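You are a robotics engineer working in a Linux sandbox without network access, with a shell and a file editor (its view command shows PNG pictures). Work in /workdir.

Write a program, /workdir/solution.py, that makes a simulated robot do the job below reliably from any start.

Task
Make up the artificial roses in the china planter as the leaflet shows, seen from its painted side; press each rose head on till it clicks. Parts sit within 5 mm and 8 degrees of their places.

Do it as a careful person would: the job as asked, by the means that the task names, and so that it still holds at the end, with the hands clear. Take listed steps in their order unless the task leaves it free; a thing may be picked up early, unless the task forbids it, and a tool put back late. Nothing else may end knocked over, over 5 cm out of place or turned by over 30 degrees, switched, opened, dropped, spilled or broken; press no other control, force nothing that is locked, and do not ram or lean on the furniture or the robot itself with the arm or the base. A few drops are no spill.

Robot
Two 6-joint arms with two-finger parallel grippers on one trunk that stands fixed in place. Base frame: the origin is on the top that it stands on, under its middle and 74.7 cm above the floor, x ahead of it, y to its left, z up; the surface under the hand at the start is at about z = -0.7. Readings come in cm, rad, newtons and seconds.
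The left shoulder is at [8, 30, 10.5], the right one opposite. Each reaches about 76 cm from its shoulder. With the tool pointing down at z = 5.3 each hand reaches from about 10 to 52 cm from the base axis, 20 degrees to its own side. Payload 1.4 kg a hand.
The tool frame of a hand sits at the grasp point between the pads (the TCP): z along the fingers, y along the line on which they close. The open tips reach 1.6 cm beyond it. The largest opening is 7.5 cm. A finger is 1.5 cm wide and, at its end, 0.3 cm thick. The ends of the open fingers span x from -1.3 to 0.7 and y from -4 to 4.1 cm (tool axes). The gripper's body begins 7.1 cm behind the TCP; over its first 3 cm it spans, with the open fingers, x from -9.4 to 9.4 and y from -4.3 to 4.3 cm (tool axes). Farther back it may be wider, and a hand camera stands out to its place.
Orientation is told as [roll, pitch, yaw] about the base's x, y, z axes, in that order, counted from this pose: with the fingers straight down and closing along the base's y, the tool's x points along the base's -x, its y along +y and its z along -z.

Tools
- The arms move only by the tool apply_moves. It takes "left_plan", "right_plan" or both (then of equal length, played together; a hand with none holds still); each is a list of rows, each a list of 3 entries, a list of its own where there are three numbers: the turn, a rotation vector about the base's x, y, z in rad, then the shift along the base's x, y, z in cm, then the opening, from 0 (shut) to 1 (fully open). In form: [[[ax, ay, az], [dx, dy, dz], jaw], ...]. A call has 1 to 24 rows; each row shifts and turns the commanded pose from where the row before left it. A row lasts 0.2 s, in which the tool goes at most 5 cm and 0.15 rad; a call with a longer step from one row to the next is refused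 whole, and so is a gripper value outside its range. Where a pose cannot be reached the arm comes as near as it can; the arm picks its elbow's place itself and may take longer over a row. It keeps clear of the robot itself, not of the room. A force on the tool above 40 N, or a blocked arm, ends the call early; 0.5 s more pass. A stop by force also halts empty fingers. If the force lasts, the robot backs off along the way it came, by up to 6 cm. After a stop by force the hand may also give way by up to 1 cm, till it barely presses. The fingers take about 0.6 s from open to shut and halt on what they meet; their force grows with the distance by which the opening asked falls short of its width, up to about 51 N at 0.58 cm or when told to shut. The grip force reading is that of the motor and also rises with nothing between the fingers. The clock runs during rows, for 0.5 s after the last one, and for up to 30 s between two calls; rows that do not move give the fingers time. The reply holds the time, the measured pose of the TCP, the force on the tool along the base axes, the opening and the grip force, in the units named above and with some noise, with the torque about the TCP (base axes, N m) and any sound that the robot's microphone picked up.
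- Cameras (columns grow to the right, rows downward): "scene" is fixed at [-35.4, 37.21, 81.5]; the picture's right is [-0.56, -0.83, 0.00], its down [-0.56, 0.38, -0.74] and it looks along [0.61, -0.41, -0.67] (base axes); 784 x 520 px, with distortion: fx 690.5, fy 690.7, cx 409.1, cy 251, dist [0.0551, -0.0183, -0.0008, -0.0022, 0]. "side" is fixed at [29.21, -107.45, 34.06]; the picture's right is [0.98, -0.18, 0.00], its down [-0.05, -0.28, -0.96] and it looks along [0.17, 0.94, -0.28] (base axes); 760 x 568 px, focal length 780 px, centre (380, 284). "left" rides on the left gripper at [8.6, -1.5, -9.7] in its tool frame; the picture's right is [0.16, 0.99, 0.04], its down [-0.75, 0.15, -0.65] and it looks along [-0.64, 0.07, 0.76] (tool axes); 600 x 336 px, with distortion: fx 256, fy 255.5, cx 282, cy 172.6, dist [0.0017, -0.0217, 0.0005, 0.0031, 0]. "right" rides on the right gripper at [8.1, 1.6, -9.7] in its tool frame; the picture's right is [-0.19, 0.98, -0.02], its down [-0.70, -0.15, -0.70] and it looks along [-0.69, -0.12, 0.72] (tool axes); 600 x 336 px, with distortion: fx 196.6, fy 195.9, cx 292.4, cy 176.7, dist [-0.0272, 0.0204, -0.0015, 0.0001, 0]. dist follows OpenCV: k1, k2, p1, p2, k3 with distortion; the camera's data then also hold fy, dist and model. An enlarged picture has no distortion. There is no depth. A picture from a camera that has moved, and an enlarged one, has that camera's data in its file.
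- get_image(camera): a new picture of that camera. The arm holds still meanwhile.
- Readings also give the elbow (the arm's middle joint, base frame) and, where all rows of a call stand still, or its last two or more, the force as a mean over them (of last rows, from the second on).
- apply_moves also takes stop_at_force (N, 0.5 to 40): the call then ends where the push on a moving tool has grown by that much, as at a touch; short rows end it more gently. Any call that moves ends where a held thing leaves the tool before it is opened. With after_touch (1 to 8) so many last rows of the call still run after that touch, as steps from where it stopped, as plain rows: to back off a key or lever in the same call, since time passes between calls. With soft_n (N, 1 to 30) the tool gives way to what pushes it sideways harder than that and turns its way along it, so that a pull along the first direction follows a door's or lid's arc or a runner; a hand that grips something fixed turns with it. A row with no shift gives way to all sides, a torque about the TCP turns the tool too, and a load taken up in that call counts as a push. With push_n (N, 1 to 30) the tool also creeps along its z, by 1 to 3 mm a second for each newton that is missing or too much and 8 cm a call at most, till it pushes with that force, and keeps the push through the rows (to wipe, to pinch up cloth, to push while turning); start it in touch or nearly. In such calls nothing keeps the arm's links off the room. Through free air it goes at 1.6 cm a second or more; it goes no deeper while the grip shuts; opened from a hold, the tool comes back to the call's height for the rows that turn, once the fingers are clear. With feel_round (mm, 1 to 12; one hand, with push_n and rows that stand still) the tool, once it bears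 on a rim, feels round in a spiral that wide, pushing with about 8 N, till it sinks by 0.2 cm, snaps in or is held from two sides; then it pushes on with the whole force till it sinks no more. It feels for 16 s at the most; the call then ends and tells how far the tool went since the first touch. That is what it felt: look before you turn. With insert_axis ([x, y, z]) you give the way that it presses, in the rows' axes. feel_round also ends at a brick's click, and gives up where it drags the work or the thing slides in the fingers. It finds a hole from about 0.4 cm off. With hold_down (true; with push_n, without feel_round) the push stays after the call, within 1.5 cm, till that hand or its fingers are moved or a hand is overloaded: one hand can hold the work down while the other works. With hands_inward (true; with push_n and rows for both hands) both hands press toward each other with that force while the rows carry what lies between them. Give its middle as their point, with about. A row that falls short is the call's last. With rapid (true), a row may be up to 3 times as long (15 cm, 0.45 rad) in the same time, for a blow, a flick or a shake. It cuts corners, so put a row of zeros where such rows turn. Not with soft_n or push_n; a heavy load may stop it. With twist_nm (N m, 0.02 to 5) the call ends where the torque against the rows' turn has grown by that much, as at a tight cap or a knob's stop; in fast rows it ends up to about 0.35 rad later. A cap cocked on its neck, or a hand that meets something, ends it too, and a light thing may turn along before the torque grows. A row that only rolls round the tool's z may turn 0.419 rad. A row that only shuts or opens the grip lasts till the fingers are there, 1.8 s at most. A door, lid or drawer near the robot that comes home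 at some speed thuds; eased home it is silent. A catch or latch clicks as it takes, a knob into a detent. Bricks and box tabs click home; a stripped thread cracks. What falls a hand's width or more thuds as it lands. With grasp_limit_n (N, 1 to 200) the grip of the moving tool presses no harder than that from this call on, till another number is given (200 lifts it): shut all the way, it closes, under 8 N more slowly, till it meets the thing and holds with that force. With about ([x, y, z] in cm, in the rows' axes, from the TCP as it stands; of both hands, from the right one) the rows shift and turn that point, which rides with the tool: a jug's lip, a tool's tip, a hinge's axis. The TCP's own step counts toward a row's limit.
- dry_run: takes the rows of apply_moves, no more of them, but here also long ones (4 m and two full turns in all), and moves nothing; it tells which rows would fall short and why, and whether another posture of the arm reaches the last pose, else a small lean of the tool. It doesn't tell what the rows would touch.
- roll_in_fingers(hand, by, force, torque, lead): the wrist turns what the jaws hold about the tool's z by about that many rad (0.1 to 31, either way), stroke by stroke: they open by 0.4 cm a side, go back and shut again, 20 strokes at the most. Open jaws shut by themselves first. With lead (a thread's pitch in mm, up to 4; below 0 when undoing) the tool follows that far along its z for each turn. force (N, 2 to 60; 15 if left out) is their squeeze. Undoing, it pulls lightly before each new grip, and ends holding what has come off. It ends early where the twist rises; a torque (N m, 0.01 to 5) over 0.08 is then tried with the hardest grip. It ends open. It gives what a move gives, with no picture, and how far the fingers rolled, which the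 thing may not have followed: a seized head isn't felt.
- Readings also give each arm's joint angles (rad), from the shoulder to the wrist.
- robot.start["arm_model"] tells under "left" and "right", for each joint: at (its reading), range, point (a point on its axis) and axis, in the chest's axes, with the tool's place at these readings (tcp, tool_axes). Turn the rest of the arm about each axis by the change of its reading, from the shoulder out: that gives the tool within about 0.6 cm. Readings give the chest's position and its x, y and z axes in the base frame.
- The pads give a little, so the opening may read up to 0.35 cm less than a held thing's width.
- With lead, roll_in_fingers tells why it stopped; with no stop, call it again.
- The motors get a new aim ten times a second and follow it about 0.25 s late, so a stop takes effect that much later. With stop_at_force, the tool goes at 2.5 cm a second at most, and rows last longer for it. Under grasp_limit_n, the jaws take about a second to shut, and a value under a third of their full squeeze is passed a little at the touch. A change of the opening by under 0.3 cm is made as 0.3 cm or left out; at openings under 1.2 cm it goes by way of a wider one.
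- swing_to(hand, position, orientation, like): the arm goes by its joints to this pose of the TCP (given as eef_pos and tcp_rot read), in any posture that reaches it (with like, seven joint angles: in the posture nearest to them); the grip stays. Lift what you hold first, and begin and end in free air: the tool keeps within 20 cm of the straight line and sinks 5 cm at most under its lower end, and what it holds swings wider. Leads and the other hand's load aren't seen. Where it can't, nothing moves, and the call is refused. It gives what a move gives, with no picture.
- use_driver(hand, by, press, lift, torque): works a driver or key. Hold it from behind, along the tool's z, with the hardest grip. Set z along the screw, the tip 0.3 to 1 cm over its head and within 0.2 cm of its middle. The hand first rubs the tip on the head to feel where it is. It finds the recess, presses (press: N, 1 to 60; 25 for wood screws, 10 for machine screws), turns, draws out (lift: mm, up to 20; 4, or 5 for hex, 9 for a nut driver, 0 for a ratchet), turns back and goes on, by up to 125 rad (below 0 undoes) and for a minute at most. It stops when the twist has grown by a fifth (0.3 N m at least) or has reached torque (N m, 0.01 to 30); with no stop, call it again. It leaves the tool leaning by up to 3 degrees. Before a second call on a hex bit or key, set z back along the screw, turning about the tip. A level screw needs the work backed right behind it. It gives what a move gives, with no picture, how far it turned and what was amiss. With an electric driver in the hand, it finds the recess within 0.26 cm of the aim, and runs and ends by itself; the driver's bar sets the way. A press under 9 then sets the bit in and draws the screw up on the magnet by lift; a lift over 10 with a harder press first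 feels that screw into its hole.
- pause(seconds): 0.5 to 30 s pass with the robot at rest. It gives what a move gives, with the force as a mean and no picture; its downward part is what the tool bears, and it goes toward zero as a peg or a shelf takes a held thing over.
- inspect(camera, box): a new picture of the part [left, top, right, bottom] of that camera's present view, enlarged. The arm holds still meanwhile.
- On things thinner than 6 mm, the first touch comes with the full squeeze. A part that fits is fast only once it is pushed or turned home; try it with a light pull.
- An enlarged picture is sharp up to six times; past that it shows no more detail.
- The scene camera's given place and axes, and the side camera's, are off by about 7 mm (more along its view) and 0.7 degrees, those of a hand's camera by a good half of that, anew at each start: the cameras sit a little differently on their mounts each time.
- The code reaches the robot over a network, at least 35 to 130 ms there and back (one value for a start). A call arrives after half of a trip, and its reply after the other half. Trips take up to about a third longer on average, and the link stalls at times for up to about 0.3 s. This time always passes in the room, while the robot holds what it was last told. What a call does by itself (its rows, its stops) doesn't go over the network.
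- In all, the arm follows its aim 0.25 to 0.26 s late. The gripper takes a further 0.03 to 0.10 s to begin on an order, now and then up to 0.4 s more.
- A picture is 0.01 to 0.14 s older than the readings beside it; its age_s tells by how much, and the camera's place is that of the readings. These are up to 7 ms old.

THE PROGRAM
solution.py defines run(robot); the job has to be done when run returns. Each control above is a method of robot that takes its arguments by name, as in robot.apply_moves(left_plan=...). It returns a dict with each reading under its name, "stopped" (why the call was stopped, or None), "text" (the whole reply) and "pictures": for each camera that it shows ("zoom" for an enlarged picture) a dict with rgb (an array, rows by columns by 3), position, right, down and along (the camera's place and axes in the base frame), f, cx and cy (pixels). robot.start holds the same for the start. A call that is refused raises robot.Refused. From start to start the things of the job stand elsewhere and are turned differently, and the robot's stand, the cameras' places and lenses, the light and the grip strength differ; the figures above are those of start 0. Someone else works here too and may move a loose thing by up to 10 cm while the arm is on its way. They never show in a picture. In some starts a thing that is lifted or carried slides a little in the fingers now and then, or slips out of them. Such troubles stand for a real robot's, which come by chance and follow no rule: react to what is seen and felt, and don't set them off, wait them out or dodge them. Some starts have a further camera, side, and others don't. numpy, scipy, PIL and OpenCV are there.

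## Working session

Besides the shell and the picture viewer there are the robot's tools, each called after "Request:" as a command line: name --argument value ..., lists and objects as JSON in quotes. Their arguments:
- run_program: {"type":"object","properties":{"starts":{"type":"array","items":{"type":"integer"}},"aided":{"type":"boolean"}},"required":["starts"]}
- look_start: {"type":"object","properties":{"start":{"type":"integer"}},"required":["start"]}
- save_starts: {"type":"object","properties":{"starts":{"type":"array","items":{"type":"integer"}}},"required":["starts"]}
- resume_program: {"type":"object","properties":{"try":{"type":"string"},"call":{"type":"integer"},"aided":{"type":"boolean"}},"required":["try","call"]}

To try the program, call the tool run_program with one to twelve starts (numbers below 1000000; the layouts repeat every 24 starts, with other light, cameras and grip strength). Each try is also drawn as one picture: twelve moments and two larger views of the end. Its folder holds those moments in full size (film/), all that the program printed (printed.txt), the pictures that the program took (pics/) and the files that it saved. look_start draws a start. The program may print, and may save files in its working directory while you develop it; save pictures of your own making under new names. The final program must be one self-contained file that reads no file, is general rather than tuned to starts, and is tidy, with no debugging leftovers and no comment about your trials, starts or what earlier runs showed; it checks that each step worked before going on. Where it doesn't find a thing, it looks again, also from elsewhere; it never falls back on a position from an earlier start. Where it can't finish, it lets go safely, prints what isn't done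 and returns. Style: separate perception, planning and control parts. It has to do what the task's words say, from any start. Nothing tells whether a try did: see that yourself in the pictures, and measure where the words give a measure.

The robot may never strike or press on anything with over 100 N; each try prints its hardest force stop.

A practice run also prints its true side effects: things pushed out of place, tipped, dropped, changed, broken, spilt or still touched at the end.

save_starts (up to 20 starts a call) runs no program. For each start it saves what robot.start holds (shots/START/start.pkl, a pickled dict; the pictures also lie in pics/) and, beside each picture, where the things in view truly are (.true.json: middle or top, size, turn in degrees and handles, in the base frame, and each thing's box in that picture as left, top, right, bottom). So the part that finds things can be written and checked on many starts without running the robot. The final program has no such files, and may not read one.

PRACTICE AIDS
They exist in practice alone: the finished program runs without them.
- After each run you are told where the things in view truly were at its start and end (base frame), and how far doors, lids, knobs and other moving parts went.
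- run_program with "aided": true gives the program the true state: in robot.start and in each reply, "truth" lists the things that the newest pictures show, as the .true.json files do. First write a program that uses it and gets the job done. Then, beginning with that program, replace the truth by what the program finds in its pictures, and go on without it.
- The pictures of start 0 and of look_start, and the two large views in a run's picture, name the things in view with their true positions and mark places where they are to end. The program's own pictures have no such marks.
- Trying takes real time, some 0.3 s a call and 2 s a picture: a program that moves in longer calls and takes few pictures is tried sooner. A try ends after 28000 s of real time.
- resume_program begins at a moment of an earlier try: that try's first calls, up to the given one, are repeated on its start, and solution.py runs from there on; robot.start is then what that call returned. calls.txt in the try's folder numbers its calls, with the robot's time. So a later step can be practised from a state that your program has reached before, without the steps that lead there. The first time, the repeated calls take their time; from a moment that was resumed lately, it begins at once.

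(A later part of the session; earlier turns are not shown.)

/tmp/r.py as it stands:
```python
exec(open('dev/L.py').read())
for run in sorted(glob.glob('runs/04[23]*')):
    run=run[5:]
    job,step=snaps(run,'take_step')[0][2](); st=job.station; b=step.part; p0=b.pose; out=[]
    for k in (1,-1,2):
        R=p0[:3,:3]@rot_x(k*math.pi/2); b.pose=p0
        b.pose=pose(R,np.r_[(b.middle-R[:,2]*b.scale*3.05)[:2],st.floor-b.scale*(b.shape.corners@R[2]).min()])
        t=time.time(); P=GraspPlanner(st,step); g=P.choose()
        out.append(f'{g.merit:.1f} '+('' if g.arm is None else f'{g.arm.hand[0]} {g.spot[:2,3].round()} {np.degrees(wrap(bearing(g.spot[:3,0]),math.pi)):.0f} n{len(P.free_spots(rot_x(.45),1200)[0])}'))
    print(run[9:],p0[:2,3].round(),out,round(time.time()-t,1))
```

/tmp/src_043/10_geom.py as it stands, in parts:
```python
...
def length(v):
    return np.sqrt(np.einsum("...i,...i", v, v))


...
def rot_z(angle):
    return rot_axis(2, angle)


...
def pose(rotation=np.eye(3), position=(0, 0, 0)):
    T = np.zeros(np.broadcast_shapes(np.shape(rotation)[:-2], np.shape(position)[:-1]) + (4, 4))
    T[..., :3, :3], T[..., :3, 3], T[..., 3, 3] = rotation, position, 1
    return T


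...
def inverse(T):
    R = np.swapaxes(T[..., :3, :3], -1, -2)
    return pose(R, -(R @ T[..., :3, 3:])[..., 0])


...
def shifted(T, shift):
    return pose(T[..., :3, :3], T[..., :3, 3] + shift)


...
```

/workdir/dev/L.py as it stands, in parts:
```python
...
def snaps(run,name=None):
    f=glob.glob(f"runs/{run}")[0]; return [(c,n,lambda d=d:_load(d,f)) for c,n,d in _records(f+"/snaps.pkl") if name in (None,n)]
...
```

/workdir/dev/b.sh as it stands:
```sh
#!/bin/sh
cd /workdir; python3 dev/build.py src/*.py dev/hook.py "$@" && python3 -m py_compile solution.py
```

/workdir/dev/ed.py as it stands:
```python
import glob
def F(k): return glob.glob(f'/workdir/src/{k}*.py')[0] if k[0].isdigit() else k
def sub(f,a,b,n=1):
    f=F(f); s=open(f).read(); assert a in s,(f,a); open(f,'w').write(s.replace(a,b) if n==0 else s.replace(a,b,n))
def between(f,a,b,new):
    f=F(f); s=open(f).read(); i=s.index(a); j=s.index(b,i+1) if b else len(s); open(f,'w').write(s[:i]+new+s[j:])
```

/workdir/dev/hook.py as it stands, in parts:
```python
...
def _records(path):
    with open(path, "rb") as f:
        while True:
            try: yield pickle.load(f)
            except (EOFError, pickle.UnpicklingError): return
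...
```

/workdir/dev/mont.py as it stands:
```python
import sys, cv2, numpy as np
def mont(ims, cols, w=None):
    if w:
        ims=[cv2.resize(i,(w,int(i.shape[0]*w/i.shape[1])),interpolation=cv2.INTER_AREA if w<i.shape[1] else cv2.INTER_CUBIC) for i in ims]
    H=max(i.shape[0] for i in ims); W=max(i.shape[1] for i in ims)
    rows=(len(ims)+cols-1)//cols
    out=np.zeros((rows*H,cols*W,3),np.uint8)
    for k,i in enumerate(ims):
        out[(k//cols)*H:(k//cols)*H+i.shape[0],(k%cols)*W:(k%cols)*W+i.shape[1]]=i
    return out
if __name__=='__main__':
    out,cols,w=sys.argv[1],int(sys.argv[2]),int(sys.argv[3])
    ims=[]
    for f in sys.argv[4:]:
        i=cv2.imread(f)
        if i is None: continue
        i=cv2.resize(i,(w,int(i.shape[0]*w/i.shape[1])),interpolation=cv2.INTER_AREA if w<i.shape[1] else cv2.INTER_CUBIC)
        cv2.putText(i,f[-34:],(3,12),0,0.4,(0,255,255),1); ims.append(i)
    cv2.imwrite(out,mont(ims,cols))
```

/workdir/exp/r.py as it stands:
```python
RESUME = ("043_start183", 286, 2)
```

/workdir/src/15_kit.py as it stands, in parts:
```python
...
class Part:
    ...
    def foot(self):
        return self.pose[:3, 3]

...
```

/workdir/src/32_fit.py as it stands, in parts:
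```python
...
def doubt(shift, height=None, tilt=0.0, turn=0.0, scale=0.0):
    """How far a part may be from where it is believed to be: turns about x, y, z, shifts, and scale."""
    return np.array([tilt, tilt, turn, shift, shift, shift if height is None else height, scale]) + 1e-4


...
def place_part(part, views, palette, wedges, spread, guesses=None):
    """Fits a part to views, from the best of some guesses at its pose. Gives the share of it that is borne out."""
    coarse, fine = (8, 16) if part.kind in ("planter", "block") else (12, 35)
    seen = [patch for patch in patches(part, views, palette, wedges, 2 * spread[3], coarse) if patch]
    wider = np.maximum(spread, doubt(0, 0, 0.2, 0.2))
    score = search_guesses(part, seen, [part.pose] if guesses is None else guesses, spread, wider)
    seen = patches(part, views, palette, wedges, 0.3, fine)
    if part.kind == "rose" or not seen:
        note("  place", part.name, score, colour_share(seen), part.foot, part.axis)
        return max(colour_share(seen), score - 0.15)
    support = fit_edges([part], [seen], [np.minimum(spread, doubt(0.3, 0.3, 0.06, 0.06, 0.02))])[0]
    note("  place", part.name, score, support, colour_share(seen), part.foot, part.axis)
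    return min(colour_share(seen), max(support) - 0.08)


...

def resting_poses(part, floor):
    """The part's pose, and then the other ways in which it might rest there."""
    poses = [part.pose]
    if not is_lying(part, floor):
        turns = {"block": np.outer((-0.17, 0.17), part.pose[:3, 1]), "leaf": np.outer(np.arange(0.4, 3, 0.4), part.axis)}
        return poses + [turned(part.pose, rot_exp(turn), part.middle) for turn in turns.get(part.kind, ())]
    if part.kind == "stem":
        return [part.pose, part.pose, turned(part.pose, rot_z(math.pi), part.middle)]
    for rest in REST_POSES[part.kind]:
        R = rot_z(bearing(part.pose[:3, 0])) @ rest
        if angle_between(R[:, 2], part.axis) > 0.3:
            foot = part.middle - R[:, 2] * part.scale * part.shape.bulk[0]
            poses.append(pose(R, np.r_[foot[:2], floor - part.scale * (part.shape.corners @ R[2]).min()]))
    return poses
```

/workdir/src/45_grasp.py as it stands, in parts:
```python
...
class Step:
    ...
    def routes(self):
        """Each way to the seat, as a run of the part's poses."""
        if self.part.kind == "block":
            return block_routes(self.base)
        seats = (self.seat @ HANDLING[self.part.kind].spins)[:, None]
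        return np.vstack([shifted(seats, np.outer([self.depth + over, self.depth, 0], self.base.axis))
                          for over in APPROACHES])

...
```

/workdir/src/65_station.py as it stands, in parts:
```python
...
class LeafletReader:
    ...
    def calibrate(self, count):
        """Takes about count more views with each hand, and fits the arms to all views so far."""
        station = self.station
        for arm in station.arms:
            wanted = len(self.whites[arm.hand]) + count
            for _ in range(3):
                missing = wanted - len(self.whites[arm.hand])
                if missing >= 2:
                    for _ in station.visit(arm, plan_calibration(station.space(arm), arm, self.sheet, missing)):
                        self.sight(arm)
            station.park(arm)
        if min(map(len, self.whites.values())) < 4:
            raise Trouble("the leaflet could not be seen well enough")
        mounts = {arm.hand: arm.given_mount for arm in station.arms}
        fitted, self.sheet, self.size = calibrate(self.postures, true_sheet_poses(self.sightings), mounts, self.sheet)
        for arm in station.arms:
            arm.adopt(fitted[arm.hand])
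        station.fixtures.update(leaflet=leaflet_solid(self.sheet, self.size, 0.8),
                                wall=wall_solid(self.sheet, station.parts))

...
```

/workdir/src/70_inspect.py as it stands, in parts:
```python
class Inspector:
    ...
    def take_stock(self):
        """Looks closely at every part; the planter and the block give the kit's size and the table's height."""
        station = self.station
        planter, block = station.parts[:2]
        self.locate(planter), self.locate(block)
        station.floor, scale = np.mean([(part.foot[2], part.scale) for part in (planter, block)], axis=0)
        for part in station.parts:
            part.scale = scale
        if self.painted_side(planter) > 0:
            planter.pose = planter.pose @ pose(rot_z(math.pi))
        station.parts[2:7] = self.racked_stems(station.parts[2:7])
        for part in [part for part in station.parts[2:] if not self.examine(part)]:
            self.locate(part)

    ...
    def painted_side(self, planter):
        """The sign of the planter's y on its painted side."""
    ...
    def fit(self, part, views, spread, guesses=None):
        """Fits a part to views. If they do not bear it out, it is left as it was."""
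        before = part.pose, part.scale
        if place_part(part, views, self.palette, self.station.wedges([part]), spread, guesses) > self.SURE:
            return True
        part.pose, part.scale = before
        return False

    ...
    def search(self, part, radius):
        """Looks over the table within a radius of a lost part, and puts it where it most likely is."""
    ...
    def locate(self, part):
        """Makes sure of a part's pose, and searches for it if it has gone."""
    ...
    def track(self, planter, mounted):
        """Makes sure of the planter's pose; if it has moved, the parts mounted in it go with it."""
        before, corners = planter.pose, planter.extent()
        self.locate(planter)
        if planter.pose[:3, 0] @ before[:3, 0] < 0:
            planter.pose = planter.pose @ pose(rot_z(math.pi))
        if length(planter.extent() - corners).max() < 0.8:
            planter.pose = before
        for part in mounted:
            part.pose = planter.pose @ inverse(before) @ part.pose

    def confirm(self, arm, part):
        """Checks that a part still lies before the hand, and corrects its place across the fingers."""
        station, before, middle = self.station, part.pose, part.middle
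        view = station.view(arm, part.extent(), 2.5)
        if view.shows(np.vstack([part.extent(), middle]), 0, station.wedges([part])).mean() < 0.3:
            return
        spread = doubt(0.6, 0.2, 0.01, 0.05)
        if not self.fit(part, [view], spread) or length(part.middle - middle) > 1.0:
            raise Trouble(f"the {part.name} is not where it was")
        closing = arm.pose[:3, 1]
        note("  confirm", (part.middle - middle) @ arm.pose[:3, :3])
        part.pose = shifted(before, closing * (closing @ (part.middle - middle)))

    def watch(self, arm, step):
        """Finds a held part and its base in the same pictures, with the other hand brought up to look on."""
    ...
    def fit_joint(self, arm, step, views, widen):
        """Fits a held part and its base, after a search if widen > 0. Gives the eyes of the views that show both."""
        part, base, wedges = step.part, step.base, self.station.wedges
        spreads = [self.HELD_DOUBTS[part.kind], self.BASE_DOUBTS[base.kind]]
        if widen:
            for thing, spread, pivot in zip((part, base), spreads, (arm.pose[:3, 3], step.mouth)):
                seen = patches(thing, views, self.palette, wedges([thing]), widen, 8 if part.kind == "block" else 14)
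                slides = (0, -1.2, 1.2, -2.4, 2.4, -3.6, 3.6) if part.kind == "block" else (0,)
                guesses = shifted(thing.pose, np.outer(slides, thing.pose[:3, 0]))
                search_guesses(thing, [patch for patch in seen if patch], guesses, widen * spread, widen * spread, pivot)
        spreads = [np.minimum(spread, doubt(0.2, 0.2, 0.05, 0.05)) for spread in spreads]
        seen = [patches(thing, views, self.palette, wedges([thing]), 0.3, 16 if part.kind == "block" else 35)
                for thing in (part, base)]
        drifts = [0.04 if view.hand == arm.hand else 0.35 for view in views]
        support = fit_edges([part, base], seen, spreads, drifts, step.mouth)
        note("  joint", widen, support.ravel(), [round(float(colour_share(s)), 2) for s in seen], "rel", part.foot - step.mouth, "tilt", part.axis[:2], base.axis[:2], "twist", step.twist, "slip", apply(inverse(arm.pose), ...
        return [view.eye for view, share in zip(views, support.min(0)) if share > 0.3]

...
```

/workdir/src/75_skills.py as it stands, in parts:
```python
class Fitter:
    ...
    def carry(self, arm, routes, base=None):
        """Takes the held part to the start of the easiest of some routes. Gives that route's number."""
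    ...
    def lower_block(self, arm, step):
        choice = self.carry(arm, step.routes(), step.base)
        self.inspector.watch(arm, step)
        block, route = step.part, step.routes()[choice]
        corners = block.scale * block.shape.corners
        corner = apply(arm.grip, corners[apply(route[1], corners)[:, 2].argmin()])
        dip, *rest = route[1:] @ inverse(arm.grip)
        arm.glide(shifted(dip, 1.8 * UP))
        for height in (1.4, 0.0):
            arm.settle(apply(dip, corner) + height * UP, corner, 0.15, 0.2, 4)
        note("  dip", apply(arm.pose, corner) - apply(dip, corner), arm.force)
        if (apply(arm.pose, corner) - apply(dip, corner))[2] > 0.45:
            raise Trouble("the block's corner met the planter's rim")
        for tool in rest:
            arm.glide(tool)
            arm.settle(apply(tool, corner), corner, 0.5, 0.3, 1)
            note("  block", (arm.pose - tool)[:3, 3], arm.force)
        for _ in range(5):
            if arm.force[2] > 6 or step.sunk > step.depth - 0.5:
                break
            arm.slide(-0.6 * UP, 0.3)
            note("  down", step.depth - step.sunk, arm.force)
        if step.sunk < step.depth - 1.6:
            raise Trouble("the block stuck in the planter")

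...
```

```bash
cd /workdir && grep -v "  block\|  down\|joint\|enter\|sink" runs/044_start183/notes.txt | cut -c1-170 | head -70
```

```text
[218|1|0] take block -0.81 right tilt 0.35 [0.   0.   6.14] [ 22.31 -10.55   0.3 ] None
[224|1|4]   place block 1.63 [0.97] 0.94 [ 22.24 -10.53   0.39] [-0.01  0.    1.  ]
[224|1|4]   confirm [-0.04  0.07 -0.08]
[229|1|10]   grip [ 0.02 -0.03  0.02] 5.48 [-1.2 -0.6  0.7]
[233|1|12]   carry -0.51 [ 0.58  0.57  1.25  1.13 -0.28 -0.88]
[235|1|13]   !! apply_moves stopped in row 7 (right hand): the held thing left the tool; the commanded pose is now the measured one None
[235|1|15] TROUBLE the block slipped out of the fingers
[244|1|25]   place block 0.34 [0.31 0.68] 0.14 [40.24 -3.84  1.42] [-0.01 -0.06  1.  ]
[249|2|29]   place block 0.13 [0.47 0.38] 0.04 [37.93 -3.79 10.61] [-0.28 -0.08  0.96]
[273|4|48] block [0.81, 0.74, 0.7] [1.69, 1.34, 1.27]
[274|5|48] block [0.79, 0.74, 0.67] [1.41, 1.28, 1.17]
[275|6|48] block [0.79, 0.74, 0.67] [1.38, 1.24, 1.13]
[281|6|52]   place block 1.93 [0.97 0.95] 0.97 [33.32 -4.75  7.07] [ 0.01 -0.   -1.  ]
[281|7|52]   place block 1.89 [0.98 0.97] 0.96 [33.35 -4.76  0.55] [-0.01  0.    1.  ]
[285|7|56]   place planter 0.98 [0.7  0.58] 0.5 [41.62 -5.4   0.43] [-0.  0.  1.]
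[286|7|56] take block -1.82 right tilt 0.45 [0.   0.   6.16] [33.35 -4.76  0.55] None
[291|7|60]   place block 1.59 [0.97] 0.95 [33.43 -4.73  0.4 ] [-0.01  0.01  1.  ]
[291|7|60]   confirm [ 0.   -0.07  0.16]
[295|7|64]   grip [0.04 0.01 0.01] 5.48 [0.6 0.3 1.6]
[299|7|66]   carry -0.4 [ 0.52  0.53  1.33  1.04 -0.38 -0.93]
[319|11|78]   dip [-0.05 -0.01 -0.11] [-1.1 -2.  -1.3]
[335|11|90] TROUBLE the block stuck in the planter
[342|11|95]   carry -0.38 [ 0.82 -0.02  2.06  0.76 -0.27 -0.59]
[364|12|111]   place block 2.0 [0.96 0.96] 0.99 [24.47 -5.86  6.82] [ 0.01 -0.01 -1.  ]
[364|12|111]   place block 1.98 [0.98 0.98] 1.0 [24.53 -5.94  0.32] [-0.01  0.01  1.  ]
[370|13|115]   place planter 1.23 [0.6 0.5] 0.71 [41.49 -3.53  0.58] [-0.  0.  1.]
[370|13|115] take block -0.86 right tilt 0.35 [0.   0.   6.14] [24.53 -5.94  0.32] None
[375|13|119]   place block 1.7 [0.97] 0.95 [24.43 -5.83  0.39] [-0.01  0.01  1.  ]
[375|13|119]   confirm [-0.11  0.11 -0.03]
[379|13|123]   grip [ 0.02  0.02 -0.12] 5.48 [ 0.2 -0.2  0.3]
[382|13|125]   carry -0.53 [ 0.59  0.63  1.16  1.16 -0.29 -0.88]
[405|15|136]   dip [-0.1  -0.05 -0.02] [-1.3 -1.7 -0.7]
[428|16|147] TROUBLE the block stuck in the planter
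[437|16|152]   carry -0.33 [ 0.88  0.03  2.05  0.74 -0.01  0.02]
[466|17|170]   place block 1.97 [0.95 0.97] 0.94 [24.31 -5.97  6.91] [ 0.01  0.   -1.  ]
[466|17|170]   place block 1.95 [0.97 0.98] 0.93 [24.41 -5.95  0.45] [-0.01 -0.    1.  ]
[472|18|174]   place planter 1.24 [0.6  0.52] 0.69 [41.65 -3.84  0.36] [-0.  0.  1.]
[472|18|174] take block -0.82 right tilt 0.35 [0.  0.  6.1] [24.41 -5.95  0.45] None
[475|18|177]   place block 1.66 [0.97] 0.95 [24.26 -5.96  0.51] [-0.01  0.01  1.  ]
[475|18|177]   confirm [ 0.04  0.11 -0.09]
[481|18|183]   grip [ 0.   -0.02 -0.06] 5.48 [ 1.   0.4 -0.1]
[485|18|185]   carry -0.62 [ 0.59  0.64  1.12  1.19 -0.27 -0.88]
[514|20|197]   dip [0.07 0.05 0.11] [ 0.8 -0.2  0.1]
[540|20|209] TROUBLE the block stuck in the planter
[549|21|214]   carry -0.32 [ 0.87  0.04  2.04  0.75 -0.09 -0.24]
[577|21|229]   place block 1.93 [0.95 0.97] 0.96 [24.54 -5.67  6.97] [ 0.01  0.01 -1.  ]
[577|21|229]   place block 1.93 [0.97 0.98] 0.96 [24.59 -5.61  0.54] [-0.01 -0.01  1.  ]
[580|22|233]   place planter 1.42 [0.63 0.74] 0.81 [41.5  -9.32  0.2 ] [-0. -0.  1.]
[580|22|233] take block -0.8 right tilt 0.25 [0.   0.   6.06] [24.59 -5.61  0.54] None
[583|22|236]   place block 1.66 [0.97] 0.94 [24.65 -5.67  0.65] [-0.  0.  1.]
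[583|22|236]   confirm [-0.03 -0.08 -0.1 ]
[588|22|242]   grip [0.08 0.03 0.1 ] 5.48 [-2.2 -1.  -0.3]
[592|22|244]   carry -0.6 [ 0.51  0.57  1.26  1.21 -0.22 -0.98]
[614|24|255]   dip [-0.04 -0.01  0.02] [-1.6 -0.8 -2.3]
[646|24|271]   place block 1.48 [0.91 0.96] 0.87 [ 41.23 -11.51   1.79] [-0.01 -0.    1.  ]
[646|24|271] check block offset 0.18 high -0.19 twist 0.01 True
[646|24|271] take long stem -1.37 left tilt 0.88 [ 0.    0.31 15.2 ] [37.74 30.69  0.99] None
[651|24|275]   place long stem 1.86 [0.9] 0.76 [37.28 30.61  1.13] [-0.03 -0.04  1.  ]
[651|24|275]   confirm [ 0.18  0.01 -0.46]
[657|24|281]   grip [ 0.02 -0.06 -0.  ] 0.44 [ 0.8 -0.3 -0.1]
[659|24|283]   carry -0.42 [-0.88  0.42  1.39  0.46 -0.01 -0.02]
[699|26|316]   place long stem 1.74 [0.88 0.85] 0.83 [ 41.28 -11.46   1.3 ] [ 0.01 -0.03  1.  ]
[699|26|316] check long stem offset 0.1 high -0.43 twist 0.0 True
[702|26|318] END 232 MB
```

```bash
cd /workdir && cat > /tmp/m.py <<'E'
exec(open('dev/L.py').read())
for f in sorted(glob.glob('runs/0[34]*/calls.pkl')):
    last={}; out=[]
    for c,n,k,r in _records(f):
        if 'clock' in r: clk=r['clock']; w=(r['left_gripper_width'],r['right_gripper_width']); P=np.array([r['left_eef_pos'],r['right_eef_pos']])
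        T=r.get('truth') or []
        T=T['things'] if isinstance(T,dict) else T
        for t in T:
            if t['name']=='china planter':
                p=np.array(t['centre'])
                if 'p' in last and length(p-last['p'])>1: out.append((last['c'],c,(p-last['p'])[:2].round(1).tolist(),t['yaw']-last['y']))
                last=dict(p=p,c=c,y=t['yaw'])
    if out: print(f[5:17],out)
E
python3 /tmp/m.py; grep -h "place planter" runs/04[23]*/notes.txt runs/03[23]*/notes.txt | sed 's/.*place planter //; s/\] \([0-9.]*\) \[.*/] \1/' | sort | tr '\n' ';'
```

```text
032_start108 [(200, 201, [-0.2, -5.1], 0.0)]
043_start183 [(123, 124, [0.9, -6.8], 0.0)]
0.23 [0.05 0.08] 0.45;0.96 [0.25 0.22] 0.97;1.18 [0.64 0.56] 0.7;1.47 [0.84 0.8 ] 0.9;1.53 [0.78 0.89] 0.78;1.76 [0.87 0.95] 0.74;1.8 [0.83 0.89] 0.94;1.81 [0.9  0.73] 0.92;1.81 [0.94 0.68] 0.93;1.81 [0.96 0.91] 0.97;1.83 [0.97 0.8 ] 0.94;1.85 [0.9  0.95] 0.75;1.85 [0.94 0.87] 0.95;1.86 [0.91 0.85] 0.79;1.86 [0.92 0.85] 0.72;1.87 [0.85 0.83] 0.72;1.88 [0.83 0.89] 0.74;1.89 [0.87 0.78] 0.98;1.9 [0.83 0.91] 0.63;1.9 [0.96 0.93] 0.94;1.9 [0.97 0.95] 0.75;1.93 [0.85 0.95] 0.87;1.93 [0.89 0.91] 0.89;1.93 [0.94 0.91] 0.8;1.94 [0.74 0.85] 0.95;1.94 [0.75 0.91] 0.65;1.94 [0.86 0.95] 0.91;1.94 [0.89 0.88] 0.8;1.94 [0.89 0.89] 0.92;1.95 [0.91 0.91] 0.96;1.95 [0.93 0.75] 0.89;1.97 [0.85 0.81] 0.95;1.98 [0.95 0.9 ] 0.75;1.98 [0.97 0.78] 0.93;2.02 [0.84 0.74] 0.98;2.02 [0.91 0.95] 0.93;2.02 [0.97 0.91] 0.96;2.04 [0.97 0.93] 0.97;2.05 [0.79 0.9 ] 0.98;2.06 [0.73 0.75] 0.95;2.06 [0.79 0.74] 0.82;2.06 [0.83 0.7 ] 0.98;2.07 [0.97 0.97] 0.96;2.08 [0.97 0.95] 0.92;2.08 [0.97 0.97] 0.95;2.09 [0.98 0.93] 0.72;2.1 [0.75 0.78] 0.96;2.11 [0.97 0.97] 0.97;2.13 [0.76 0.76] 0.97;2.14 [0.91 0.97] 0.94;2.14 [0.96 0.82] 0.93;2.17 [0.88 0.72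] 0.85;2.17 [0.92 0.95] 0.91;2.17 [0.92 0.97] 0.94;2.17 [0.97 0.94] 0.94;2.19 [0.96 0.98] 0.73;2.19 [0.97 0.92] 0.94;2.2 [0.97 0.95] 0.93;2.2 [0.97 0.96] 0.94;2.22 [0.97 0.96] 0.94;[0.36] [0.05 0.09] 0.43;[0.7] [0.28 0.25] 0.72;[1.17] [0.6  0.85] 0.68;[1.59] [0.96 0.86] 0.97;[1.73] [0.91 0.9 ] 0.79;[1.73] [0.92 0.71] 0.87;[1.74] [0.71 0.82] 0.78;[1.74] [0.88 0.91] 0.54;[1.76] [0.89 0.91] 0.6;[1.77] [0.89 0.7 ] 0.73;[1.78] [0.84 0.82] 0.66;[1.78] [0.89 0.88] 0.78;[1.82] [0.88 0.96] 0.89;[1.87] [0.77 0.81] 0.9;[1.88] [0.86 0.9 ] 0.92;[1.8] [0.81 0.77] 0.84;[1.8] [0.89 0.9 ] 0.9;[1.95] [0.88 0.82] 0.91;[1.96] [0.88 0.9 ] 0.93;[1.97] [0.75 0.74] 0.97;[1.97] [0.9  0.95] 0.93;[1.97] [0.96 0.97] 0.96;[1.99] [0.81 0.94] 0.54;[1.99] [0.91 0.86] 0.94;[2.01] [0.85 0.96] 0.89;[2.02] [0.96 0.89] 0.8;[2.05] [0.88 0.79] 0.92;[2.09] [0.84 0.7 ] 0.95;[2.09] [0.9  0.93] 0.87;[2.19] [0.86 0.95] 0.97;[2.21] [0.94 0.85] 0.97;[2.] [0.96 0.7 ] 0.97;[2.] [0.97 0.83] 0.94;
```

```bash
cd /workdir && python3 - <<'E'
exec(open('dev/ed.py').read())
sub('32','''    wider = np.maximum(spread, doubt(0, 0, 0.2, 0.2))
''','''    wider = spread if part.kind == "planter" else np.maximum(spread, doubt(0, 0, 0.2, 0.2))
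''')
sub('32','''def resting_poses(part, floor):
    """The part's pose, and then the other ways in which it might rest there."""
    poses = [part.pose]
''','''def slid_poses(part):
    """The part's pose; for a long box also those in which it looks much the same, pushed along its length."""
    slides = sorted(1.2 * np.arange(-8, 9), key=abs) if part.kind in ("planter", "block") else [0.0]
    return list(shifted(part.pose, np.outer(slides, part.pose[:3, 0])))


def resting_poses(part, floor):
    """The part's pose, and then the other ways in which it might rest there."""
    poses = slid_poses(part)
''')
sub('70','''                slides = (0, -1.2, 1.2, -2.4, 2.4, -3.6, 3.6) if part.kind == "block" else (0,)
                guesses = shifted(thing.pose, np.outer(slides, thing.pose[:3, 0]))
''','''                guesses = slid_poses(thing) if part.kind == "block" else [thing.pose]
''')
sub('70',"if not self.fit(part, [view], spread) or","if not self.fit(part, [view], spread, slid_poses(part)) or")
sub('70','''        self.locate(planter), self.locate(block)
        station.floor, scale = np.mean([(part.foot[2], part.scale) for part in (planter, block)], axis=0)
        for part in station.parts:
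            part.scale = scale
        if self.painted_side(planter) > 0:
            planter.pose = planter.pose @ pose(rot_z(math.pi))
''','''        for part in (block, planter, block):
            self.locate(part)
        for _ in range(3):
            if self.painted_side(planter) > 0:
                planter.pose = planter.pose @ pose(rot_z(math.pi))
            if not self.track(planter, []):
                break
        station.floor, scale = np.mean([(part.foot[2], part.scale) for part in (planter, block)], axis=0)
        for part in station.parts:
            part.scale = scale
''')
sub('70','''        """Makes sure of the planter's pose; if it has moved, the parts mounted in it go with it."""''','''        """Tells whether the planter has moved; if so, the parts mounted in it go with it."""''')
sub('70','''            planter.pose = before
        for part in mounted:
            part.pose = planter.pose @ inverse(before) @ part.pose
''','''            planter.pose = before
            return False
        for part in mounted:
            part.pose = planter.pose @ inverse(before) @ part.pose
        return True
''')
sub('75','''        choice = self.carry(arm, step.routes(), step.base)
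        self.inspector.watch(arm, step)
        block, route''','''        for _ in range(3):
            choice, before = self.carry(arm, step.routes(), step.base), step.base.foot - step.part.foot
            self.inspector.watch(arm, step)
            if length(step.base.foot - step.part.foot - before) < 2:
                break
        block, route''')
E
cat > /tmp/t.py <<'E'
exec(open('dev/L.py').read())
def note(*a): pass
for run in ['044_start183']+[r[5:] for r in sorted(glob.glob('runs/04[23]*'))]:
    out=[]
    for c,n,get in snaps(run):
        if c>330: break
        if n=='fit':
            I,part,views,spread,*g=get()
            if part.kind not in('planter','block') or not views or not views[0].rgb.any(): continue
            p0=part.foot; t=time.time()
            ok=I.fit(part,views,spread,resting_poses(part,I.station.floor) if g else slid_poses(part))
            out.append(f'{part.kind[0]}{len(views)}:{"" if ok else "X"}{length((part.foot-p0)[:2]):.1f}')
        elif n=='fit_joint':
            I,arm,step,views,widen=get()
            if step.part.kind!='block': continue
            a,b=step.part.foot,step.base.foot; t=time.time(); e=I.fit_joint(arm,step,views,widen)
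            out.append(f'J{len(e)}:{length(step.part.foot-a):.1f},{length(step.base.foot-b):.1f}({time.time()-t:.0f}s)')
    print(run,*out)
E
python3 /tmp/t.py
```

```text
044_start183 b1:0.1 b2:X0.0 b2:X0.0 b2:0.2 b2:0.0 p2:6.9 b1:0.1 J1:1.3,6.3(2s) J2:1.4,6.1(4s) b2:0.2 b2:0.0 p2:9.4 b1:0.1 J2:0.4,7.8(4s) b2:0.2 b2:0.0 p2:8.0 b1:0.1 J3:0.2,7.8(4s) b2:0.0 b2:0.0 p2:4.3 b1:0.1 J3:0.3,2.4(4s) b2:0.1
042_start145 p2:0.2 b2:0.2 b1:0.2 J3:0.1,0.2(4s) b2:0.1
042_start148 p2:0.1 b2:0.1 b1:X0.0 b2:X0.0 b2:0.1 p2:0.2 b1:0.1 J3:0.1,0.2(5s) b2:0.1
042_start149 p2:0.2 b2:0.0 b1:0.1 J3:0.1,0.3(4s) b2:0.1
042_start152 p2:0.3 b2:0.2 b1:0.2 J1:0.2,0.6(3s) J2:0.2,0.4(4s) b2:0.1
042_start156 p2:0.2 b2:0.1 b1:0.2 J1:0.1,0.2(3s) J2:0.1,0.1(4s) b2:0.1
042_start157 p2:0.2 b2:0.1 b1:0.2 J3:0.2,0.4(5s) b2:0.1
042_start158 p2:0.1 b2:0.4 b1:0.1 J3:0.4,0.2(4s) b2:0.1
042_start163 p2:0.1 b2:0.1 b1:0.0 J2:0.1,0.1(3s) b2:0.0
042_start164 p2:0.2 b2:0.1 b1:0.2 J3:0.1,0.3(4s) b2:0.2
042_start165 p2:0.2 b2:0.1 b1:0.1 J3:0.1,0.2(5s) b2:0.1
042_start166 p2:0.0 b2:0.1 b1:0.1 J2:0.1,0.3(4s) b2:0.1
043_start168 p2:0.0 b2:0.1 b1:0.1 J3:0.1,0.1(5s) b2:0.2
043_start170 p2:0.1 b2:0.1 b1:0.2 J2:0.6,0.2(3s) b2:0.0
043_start171 p2:0.2 b2:0.1 b1:0.1 J3:0.0,0.2(5s) b2:0.1
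043_start174 p2:0.1 b2:0.1 b1:0.2 J2:0.6,0.2(3s) b2:0.1
043_start175 p2:0.1 b2:0.1 b1:0.1 J3:1.9,0.3(5s) b2:0.1
043_start177 p2:0.1 b2:X0.0 b2:0.1 b1:0.2 J2:0.1,0.3(3s) b2:0.1
043_start178 p2:0.1 b2:0.1 b1:0.1 J1:0.1,0.3(3s) J2:0.1,0.1(4s) b2:0.2
043_start179 p2:0.2 b2:0.0 b1:0.1 J3:0.2,0.3(5s) b2:0.2
043_start183 p2:0.0 b2:0.1 b1:0.1 b2:X0.0 b2:X0.0
043_start184 p2:0.1 b2:0.1 b1:0.1 J3:0.1,0.2(4s) b2:0.2
043_start185 p2:0.4 b2:0.1 b1:0.0 J1:0.1,0.5(3s) J2:0.1,0.3(5s) b2:0.1
043_start186 p2:0.2 b2:0.1 b1:0.0 J2:0.2,0.3(3s) b2:0.1
```

```bash
cd /workdir && echo 'RESUME = ("043_start183", 874, 2)' > exp/r.py && dev/b.sh exp/r.py
```

```text
(no output)
```

Request:
resume_program --try "043_start183" --call 874 --aided true

```text
start 183: the program ran to its end; ended at 2411 s after 656 calls; force stops 3, the hardest at 120 N; side effects: none; picture: runs/045_start183/film.png
truly, at the start (base frame, cm): china planter middle [41.0, -4.7, 3.0], turned -94.0 degrees; stem block middle [22.8, -10.6, 3.2], turned -115.0 degrees; short flower stem middle [38.8, 26.3, 6.8], turned -81.0 degrees; medium flower stem middle [41.0, 13.4, 8.6], turned -81.0 degrees; leaf pair middle [32.3, 37.6, 1.0], turned -91.0 degrees; long flower stem middle [37.9, 30.3, 10.4], turned -81.0 degrees; leaf pair middle [49.6, 4.6, 1.0], turned 0.0 degrees; medium flower stem middle [39.7, 22.2, 8.6], turned -81.0 degrees; leaf pair middle [15.4, 16.2, 1.0], turned 178.0 degrees; short flower stem middle [40.2, 17.5, 6.8], turned -81.0 degrees; blue rose head middle [52.5, -14.5, 1.8], turned 69.0 degrees; pink rose head middle [56.3, -37.6, 1.8], turned 166.0 degrees; white rose head middle [26.6, -32.7, 1.8], turned -54.0 degrees; yellow rose head middle [46.7, -38.9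, 2.9], turned -93.0 degrees; red rose head middle [39.2, -47.3, 2.9], turned 113.0 degrees; rose planter leaflet middle [66.6, -2.8, 13.8], turned -82.0 degrees
truly, at the end (base frame, cm): china planter middle [35.8, -4.0, 3.0], turned -116.0 degrees; stem block middle [35.7, -4.1, 4.3], turned -116.0 degrees; short flower stem middle [38.8, 26.3, 6.8], turned -81.0 degrees; medium flower stem middle [40.5, 13.4, 8.6], turned -66.0 degrees; leaf pair middle [34.8, 37.8, 1.0], turned -127.0 degrees; long flower stem middle [35.7, -4.2, 10.9], turned -146.0 degrees; leaf pair middle [52.4, 3.9, 1.0], turned 47.0 degrees; medium flower stem middle [39.0, 22.2, 8.6], turned -83.0 degrees; leaf pair middle [15.1, 16.4, 1.0], turned 162.0 degrees; short flower stem middle [39.9, 17.2, 6.8], turned -67.0 degrees; blue rose head middle [52.5, -14.5, 1.8], turned 69.0 degrees; pink rose head middle [59.9, -44.6, 1.7], turned 170.0 degrees; white rose head middle [24.2, -33.3, 1.7], turned -60.0 degrees; yellow rose head middle [39.7, -46.1, 2.9], turned 132.0 degrees; red rose head middle [31.8, -45.2, 1.8], turned 92.0 degrees
```

```bash
cd /workdir && grep -v "  block\|  down\|joint\|enter\|sink" runs/045_start183/notes.txt | cut -c1-170 | head -50
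```

```text
[641|1|0] take block -0.91 right tilt 0.35 [0.   0.   6.28] [28.47 -4.76 -0.2 ] None
[648|2|4]   place block 0.16 [0.42] 0.0 [ 29.38 -12.48  -0.1 ] [-0.19  0.08  0.98]
[648|2|4] TROUBLE the block is not where it was
[658|5|10]   place block 0.34 [0.26 0.26] 0.2 [ 29.32 -14.58   0.82] [-0.28 -0.1   0.95]
[690|7|33] block [0.39, 0.29, 0.22] [0.53, 0.41]
[690|7|33] block [0.49, 0.36, 0.26] [0.65, 0.5]
[691|8|33] block [0.45, 0.33, 0.24] [0.61, 0.47]
[700|11|37]   place block 1.79 [0.94 0.96] 0.92 [ 26.26 -31.4    2.97] [ 0.98 -0.03  0.2 ]
[706|11|40]   place block 1.83 [0.93 0.96] 0.92 [ 26.26 -31.4    2.97] [ 0.98 -0.03  0.2 ]
[715|15|44]   place planter 2.0 [0.7  0.74] 0.97 [ 40.73 -12.28   0.51] [-0. -0.  1.]
[719|18|44] take block -2.0 right tilt 1.38 [0.   2.32 3.73] [ 26.26 -31.4    2.97] [23.66 -6.04  1.04]
[726|19|47]   place block 1.79 [0.94] 0.92 [ 26.22 -31.43   3.02] [ 0.98 -0.02  0.19]
[726|19|47]   confirm [ 0.01  0.05 -0.05]
[733|19|53]   grip [-0.01 -0.02 -0.  ] 6.83 [0.  0.2 0.7]
[736|19|55]   carry -1.15 [ 1.43 -0.22  2.9  -0.46  0.72 -1.02]
[774|23|73]   place block 0.93 [0.64 0.61] 0.54 [16.34  1.63  2.45] [0.26 0.14 0.95]
[774|24|73]   place block 1.09 [0.63 0.61] 0.55 [16.33  1.64  2.46] [0.26 0.14 0.95]
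[774|24|73] take block -1.32 right tilt 0.55 [0.   0.   6.16] [16.33  1.64  2.46] None
[782|25|74] TROUBLE no free way for the right arm
[792|25|80]   !! apply_moves stopped in row 22 (right hand): the held thing left the tool; the commanded pose is now the measured one None
[794|25|82] skipped the right arm stopped short: stopped in row 22 (right hand): the held thing left the tool; the commanded pose is now the measured one
[805|27|87]   place block 0.23 [0.43 0.04] 0.32 [18.62 -0.73  3.75] [ 0.13 -0.13  0.98]
[878|29|109] block [0.17, 0.12, 0.1] [0.26, 0.22, 0.17]
[878|29|109] block [0.15, 0.12, 0.1] [0.26, 0.24, 0.19]
[879|30|109] block [0.15, 0.12, 0.1] [0.24, 0.22, 0.22]
[904|33|114]   place block 0.27 [0.27 0.33] 0.07 [13.69 16.81  1.16] [-0.12 -0.18  0.98]
[1025|36|177] block [0.13, 0.13, 0.13] [0.17, 0.21, 0.2]
[1027|38|177] block [0.14, 0.13, 0.13] [0.21, 0.22, 0.22]
[1028|40|177] block [0.13, 0.13, 0.13] [0.27, 0.2, 0.21]
[1052|42|181]   place block 0.35 [0.25 0.1 ] 0.74 [ 14.75 -63.92   2.5 ] [-0.96 -0.27  0.11]
[1166|46|238] block [0.4, 0.37, 0.36] [0.65, 0.55, 0.61]
[1168|48|238] block [0.42, 0.41, 0.35] [0.72, 0.68, 0.48]
[1170|50|238] block [0.42, 0.39, 0.36] [0.71, 0.63, 0.59]
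[1190|53|242]   place block 0.57 [0.46 0.48] 0.48 [ 64.77 -59.44   0.04] [ 0.05 -0.12  0.99]
[1190|53|242] TROUBLE the block was not found
[1212|57|248]   place block 0.03 [0.19 0.2 ] 0.04 [ 63.27 -62.11   3.  ] [0.52 0.86 0.01]
[1269|58|268] block [0.0, 0.0, 0.0] [0.02, 0.03, 0.02]
[1270|59|268] block [0.0, 0.0, 0.0] [0.03, 0.02, 0.04]
[1271|60|268] block [0.0, 0.0, 0.0] [0.02, 0.02, 0.02]
[1285|62|272]   place block 0.09 [0.24 0.22] 0.05 [ 57.5  -72.36   6.63] [ 0.03 -0.14 -0.99]
[1393|66|331] block [0.08, 0.06, 0.06] [0.16, 0.16, 0.14]
[1394|67|331] block [0.06, 0.05, 0.05] [0.11, 0.14, 0.09]
[1396|69|331] block [0.06, 0.05, 0.05] [0.11, 0.13, 0.09]
[1416|72|335]   place block 0.33 [0.06 0.57] 0.62 [ 10.91 -44.81   4.93] [-0.33 -0.36 -0.88]
[1520|75|392] block [0.37, 0.28, 0.28] [0.5, 0.37, 0.3]
[1521|76|392] block [0.3, 0.25, 0.23] [0.4, 0.31, 0.42]
[1522|77|392] block [0.39, 0.35, 0.29] [0.52, 0.45, 0.33]
[1543|80|397]   place block 0.13 [0.12 0.32] 0.0 [ 1.54 10.05  2.44] [-0.74  0.64  0.21]
[1543|80|397] TROUBLE the block was not found
[1557|83|403]   place block 0.07 [0.29 0.11] 0.0 [-8.06  9.71  3.7 ] [ 0.68 -0.73 -0.03]
```

```bash
cd /workdir && grep "!!\|TROUBLE\|take" runs/045_start183/notes.txt | cut -c1-200 | tail -22; cat > /tmp/b.py <<'E'
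exec(open('dev/L.py').read())
run,a,b=sys.argv[1],int(sys.argv[2]),int(sys.argv[3]); last=None
for c,n,k,r in _records(f'runs/{run}/calls.pkl'):
    if not a<=c<=b: continue
    T=r.get('truth') or []; T=T['things'] if isinstance(T,dict) else T
    t=[(t['centre'],t['yaw'],t['size']) for t in T if t['name']=='stem block']
    if 'clock' in r: print(c,n[:5],[x[0] for x in k if 'plan' in x],r['right_eef_pos'],r['right_gripper_width'],r['right_wrist_force'],t if t!=last else '')
    elif t!=last: print(c,t)
    last=t
E
python3 /tmp/b.py 045_start183 52 84
```

```text
[641|1|0] take block -0.91 right tilt 0.35 [0.   0.   6.28] [28.47 -4.76 -0.2 ] None
[648|2|4] TROUBLE the block is not where it was
[719|18|44] take block -2.0 right tilt 1.38 [0.   2.32 3.73] [ 26.26 -31.4    2.97] [23.66 -6.04  1.04]
[774|24|73] take block -1.32 right tilt 0.55 [0.   0.   6.16] [16.33  1.64  2.46] None
[782|25|74] TROUBLE no free way for the right arm
[792|25|80]   !! apply_moves stopped in row 22 (right hand): the held thing left the tool; the commanded pose is now the measured one None
[1190|53|242] TROUBLE the block was not found
[1543|80|397] TROUBLE the block was not found
[1807|116|515] take block -21.96 right tilt 1.6 [-2.13 -2.35  3.19] [ 61.1  -33.01   2.88] [14.63 -7.5   1.6 ]
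[1821|117|519] TROUBLE the block is not where it was
[1839|125|529] take block -2.76 right tilt 1.56 [-2.13  2.35  3.27] [ 56.48 -26.02   3.88] [25.21 25.78  1.52]
[1881|130|554] take block -4.15 left tilt 0.45 [4.18 0.   6.01] [29.65 22.34  1.26] [25.12 12.14  0.35]
[1891|131|559] TROUBLE the block is not where it was
[1911|137|570] take block -2.75 left tilt 0.25 [2.15 0.   6.18] [28.99 27.57  1.01] None
[1981|143|612] take long stem -1.16 left tilt 0.62 [ 0.    0.23 12.71] [37.74 30.69  0.99] None
52 apply ['r'] [29.91, -31.53, 5.64] 7.5 [-1.4, 0.1, -0.4] [([30.0, -31.6, 3.3], -91.0, [26.9, 5.5, 6.6])]
53 apply ['r'] [29.87, -31.47, 5.67] 6.83 [0.0, 0.2, 0.7] [([30.2, -31.6, 3.3], -91.0, [26.9, 5.5, 6.6])]
54 apply ['r'] [29.75, -31.46, 7.48] 6.83 [-0.4, -0.2, -1.5] [([30.1, -31.6, 5.1], -91.0, [26.9, 5.5, 6.6])]
55 apply ['r'] [29.8, -31.48, 9.43] 6.83 [-0.1, -0.4, -1.7] [([30.2, -31.6, 7.0], -91.0, [26.9, 5.5, 6.6])]
56 apply ['r'] [25.58, -6.07, 10.78] 6.83 [0.0, -1.4, -0.6] [([27.5, -5.2, 10.3], -65.0, [26.9, 5.5, 6.6])]
57 apply ['r'] [23.18, -6.72, 8.55] 6.83 [0.2, -0.4, -0.5] [([25.1, -5.8, 8.1], -64.0, [26.9, 5.5, 6.6])]
58 apply ['r'] [23.04, -6.9, 5.73] 6.83 [1.1, 1.1, 0.2] [([25.0, -6.1, 5.3], -65.0, [26.9, 5.5, 6.6])]
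59 apply ['r'] [23.19, -6.88, 5.24] 6.83 [-1.1, -1.4, -1.0] [([25.0, -6.0, 4.8], -65.0, [26.9, 5.5, 6.6])]
60 apply ['r'] [23.08, -6.76, 5.36] 6.83 [0.5, -0.5, -1.4] [([25.1, -5.9, 4.9], -65.0, [26.9, 5.5, 6.6])]
61 apply ['r'] [23.13, -7.03, 4.69] 6.83 [-0.1, 0.2, -0.7] [([25.0, -6.1, 4.3], -65.0, [26.9, 5.5, 6.6])]
62 apply ['r'] [23.18, -6.56, 5.13] 6.83 [0.6, -0.9, -1.6] [([25.1, -5.7, 4.7], -65.0, [26.9, 5.5, 6.6])]
63 apply ['r'] [23.14, -6.79, 4.6] 6.83 [-0.4, -0.4, 0.2] [([25.1, -5.9, 4.2], -65.0, [26.9, 5.5, 6.6])]
64 apply ['r'] [23.16, -6.68, 4.68] 6.83 [0.2, -2.2, -0.7] [([25.1, -5.8, 4.3], -65.0, [26.9, 5.5, 6.6])]
65 apply ['r'] [23.2, -6.61, 4.47] 6.83 [-0.6, 0.8, -1.0] [([25.1, -5.7, 4.0], -65.0, [26.9, 5.5, 6.6])]
66 apply ['r'] [23.18, -6.54, 4.42] 6.87 [0.0, 0.7, -0.3] 
67 apply ['r'] [21.77, -7.64, 4.83] 6.87 [0.7, 0.1, -1.4] [([23.8, -6.7, 4.3], -64.0, [26.9, 5.5, 6.6])]
68 apply ['r'] [20.37, -8.49, 5.74] 6.87 [0.7, 1.0, -1.5] [([22.4, -7.6, 5.2], -64.0, [26.9, 5.5, 6.6])]
69 apply ['l'] [20.36, -8.49, 5.74] 6.87 [0.7, -0.1, -2.7] 
70 apply ['l'] [20.36, -8.49, 5.74] 6.87 [1.0, 0.0, -1.4] 
72 apply ['l'] [20.37, -8.49, 5.74] 6.87 [1.3, 0.9, -2.5] 
74 apply ['l'] [20.36, -8.49, 5.74] 6.87 [1.2, 0.1, -2.6] 
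75 swing [] [20.37, -8.49, 5.74] 6.87 [1.5, 0.0, -1.7] 
76 swing [] [20.35, -8.48, 5.61] 6.87 [-0.3, -0.1, 0.9] [([22.3, -7.6, 5.1], -64.0, [26.9, 5.5, 6.6])]
77 apply ['r'] [20.35, -8.48, 5.61] 6.87 [0.0, 0.3, 0.0] 
78 apply ['r'] [18.95, -9.59, 6.19] 6.87 [1.2, 0.8, -1.1] [([21.0, -8.6, 5.6], -64.0, [26.9, 5.5, 6.6])]
79 apply ['r'] [17.64, -10.46, 6.97] 6.87 [1.4, 0.1, -1.8] [([19.6, -9.4, 6.4], -64.0, [26.9, 5.5, 6.6])]
80 apply ['r'] [11.07, -11.65, 8.07] 6.76 [0.2, 1.5, 0.2] [([11.0, -10.6, 6.0], -67.0, [26.9, 5.5, 6.6])]
81 swing [] [11.11, -11.67, 8.05] 6.76 [0.2, 0.0, -0.4] [([11.1, -10.7, 6.0], -67.0, [26.9, 5.5, 6.6])]
82 swing [] [11.09, -11.66, 8.05] 6.76 [0.9, 0.0, -0.8] 
83 apply ['l'] [11.1, -11.67, 8.05] 6.76 [0.6, -0.1, -0.8] 
84 apply ['l'] [11.1, -11.67, 8.05] 6.76 [0.1, -0.2, -0.6] 
```

View /workdir/runs/045_start183/film.png

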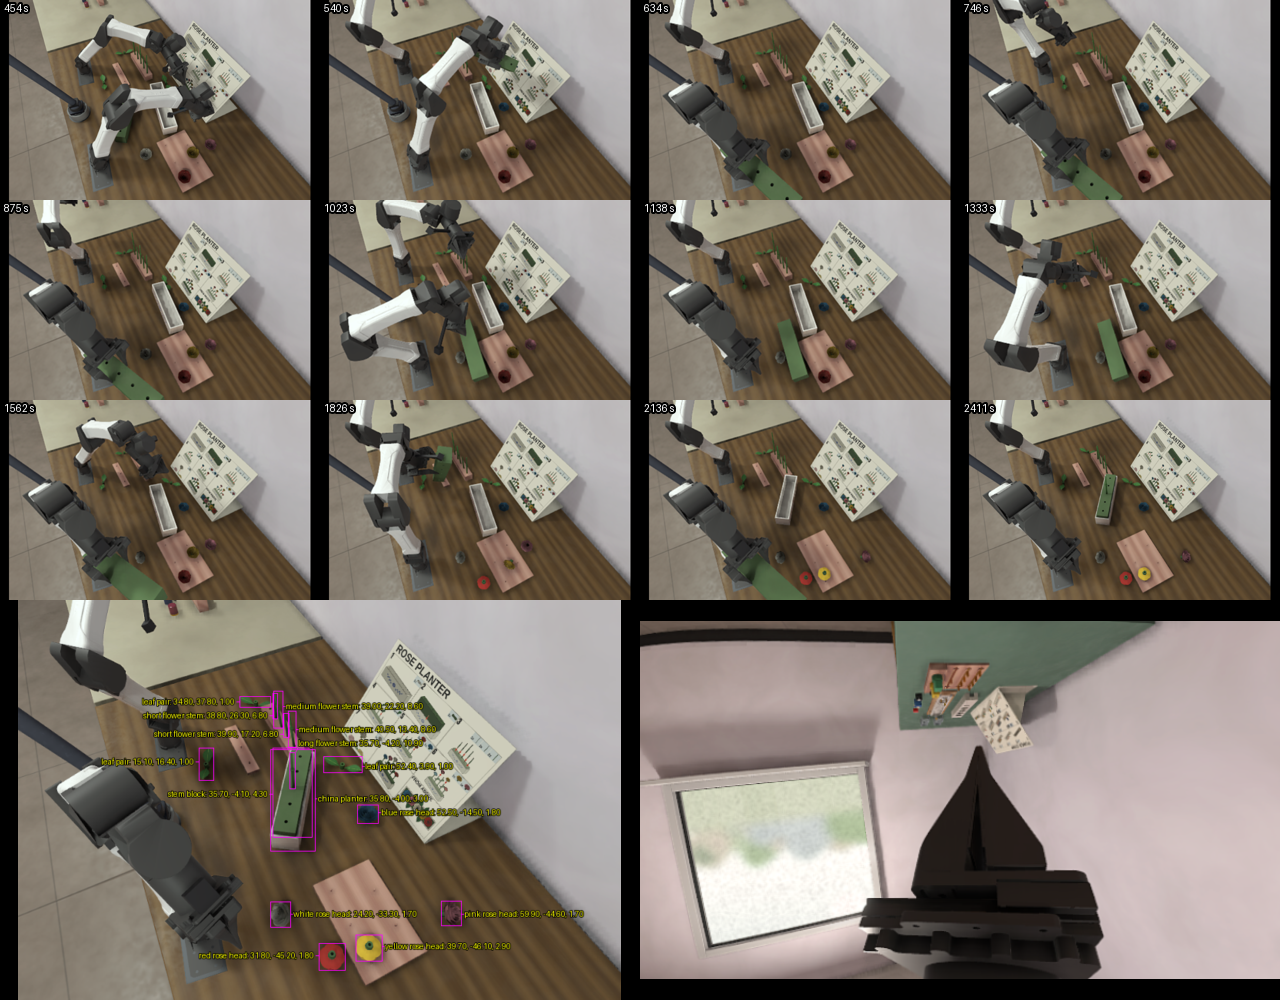

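```bash
cd /workdir && python3 - <<'E'
import re,glob
v=[]
for f in glob.glob('runs/04[23]*/notes.txt')+glob.glob('runs/03[23]*/notes.txt'):
    for l in open(f):
        m=re.search(r'place block \[?([-0-9.]+)\]? \[([^\]]*)\] ([0-9.]+)',l)
        if m and float(m[3])>.5: v.append((max(map(float,m[2].split())),float(m[1]),float(m[3]),f[5:17]))
v.sort(); print(len(v)); print(v[:42])
E
```

```text
199
[(0.33, 1.16, 0.96, '043_start183'), (0.34, 1.11, 0.94, '043_start183'), (0.35, 1.09, 0.91, '043_start183'), (0.35, 1.17, 0.93, '043_start183'), (0.35, 1.22, 0.89, '043_start183'), (0.35, 1.27, 0.93, '043_start183'), (0.35, 1.28, 0.95, '043_start183'), (0.36, 0.33, 0.74, '033_start135'), (0.36, 1.26, 0.94, '043_start183'), (0.36, 1.31, 0.94, '043_start183'), (0.36, 1.31, 0.99, '043_start183'), (0.37, 1.14, 0.92, '043_start183'), (0.37, 1.14, 0.94, '043_start183'), (0.37, 1.33, 0.96, '043_start183'), (0.38, 1.22, 0.99, '043_start183'), (0.38, 1.26, 0.94, '043_start183'), (0.38, 1.29, 0.93, '043_start183'), (0.38, 1.3, 0.97, '043_start183'), (0.38, 1.32, 0.92, '043_start183'), (0.39, 1.19, 0.87, '043_start183'), (0.39, 1.33, 0.97, '043_start183'), (0.4, 1.25, 0.92, '043_start183'), (0.4, 1.27, 0.91, '043_start183'), (0.4, 1.29, 0.93, '043_start183'), (0.4, 1.4, 0.94, '043_start183'), (0.41, 1.31, 0.93, '043_start183'), (0.41, 1.38, 0.95, '043_start183'), (0.41, 1.4, 0.83, '043_start183'), (0.42, 1.2, 0.92, '043_start183'), (0.43, 1.08, 0.91, '043_start183'), (0.43, 1.24, 0.93, '043_start183'), (0.43, 1.35, 0.92, '043_start183'), (0.43, 1.44, 0.95, '043_start183'), (0.47, 1.35, 0.84, '043_start183'), (0.48, 0.62, 0.57, '033_start128'), (0.49, 1.22, 0.85, '043_start183'), (0.49, 1.34, 0.79, '043_start183'), (0.5, 1.34, 0.92, '043_start183'), (0.51, 1.38, 0.94, '043_start183'),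 (0.53, 1.5, 0.97, '043_start183'), (0.54, 1.38, 0.84, '043_start183'), (0.56, 1.37, 0.78, '043_start183')]
```

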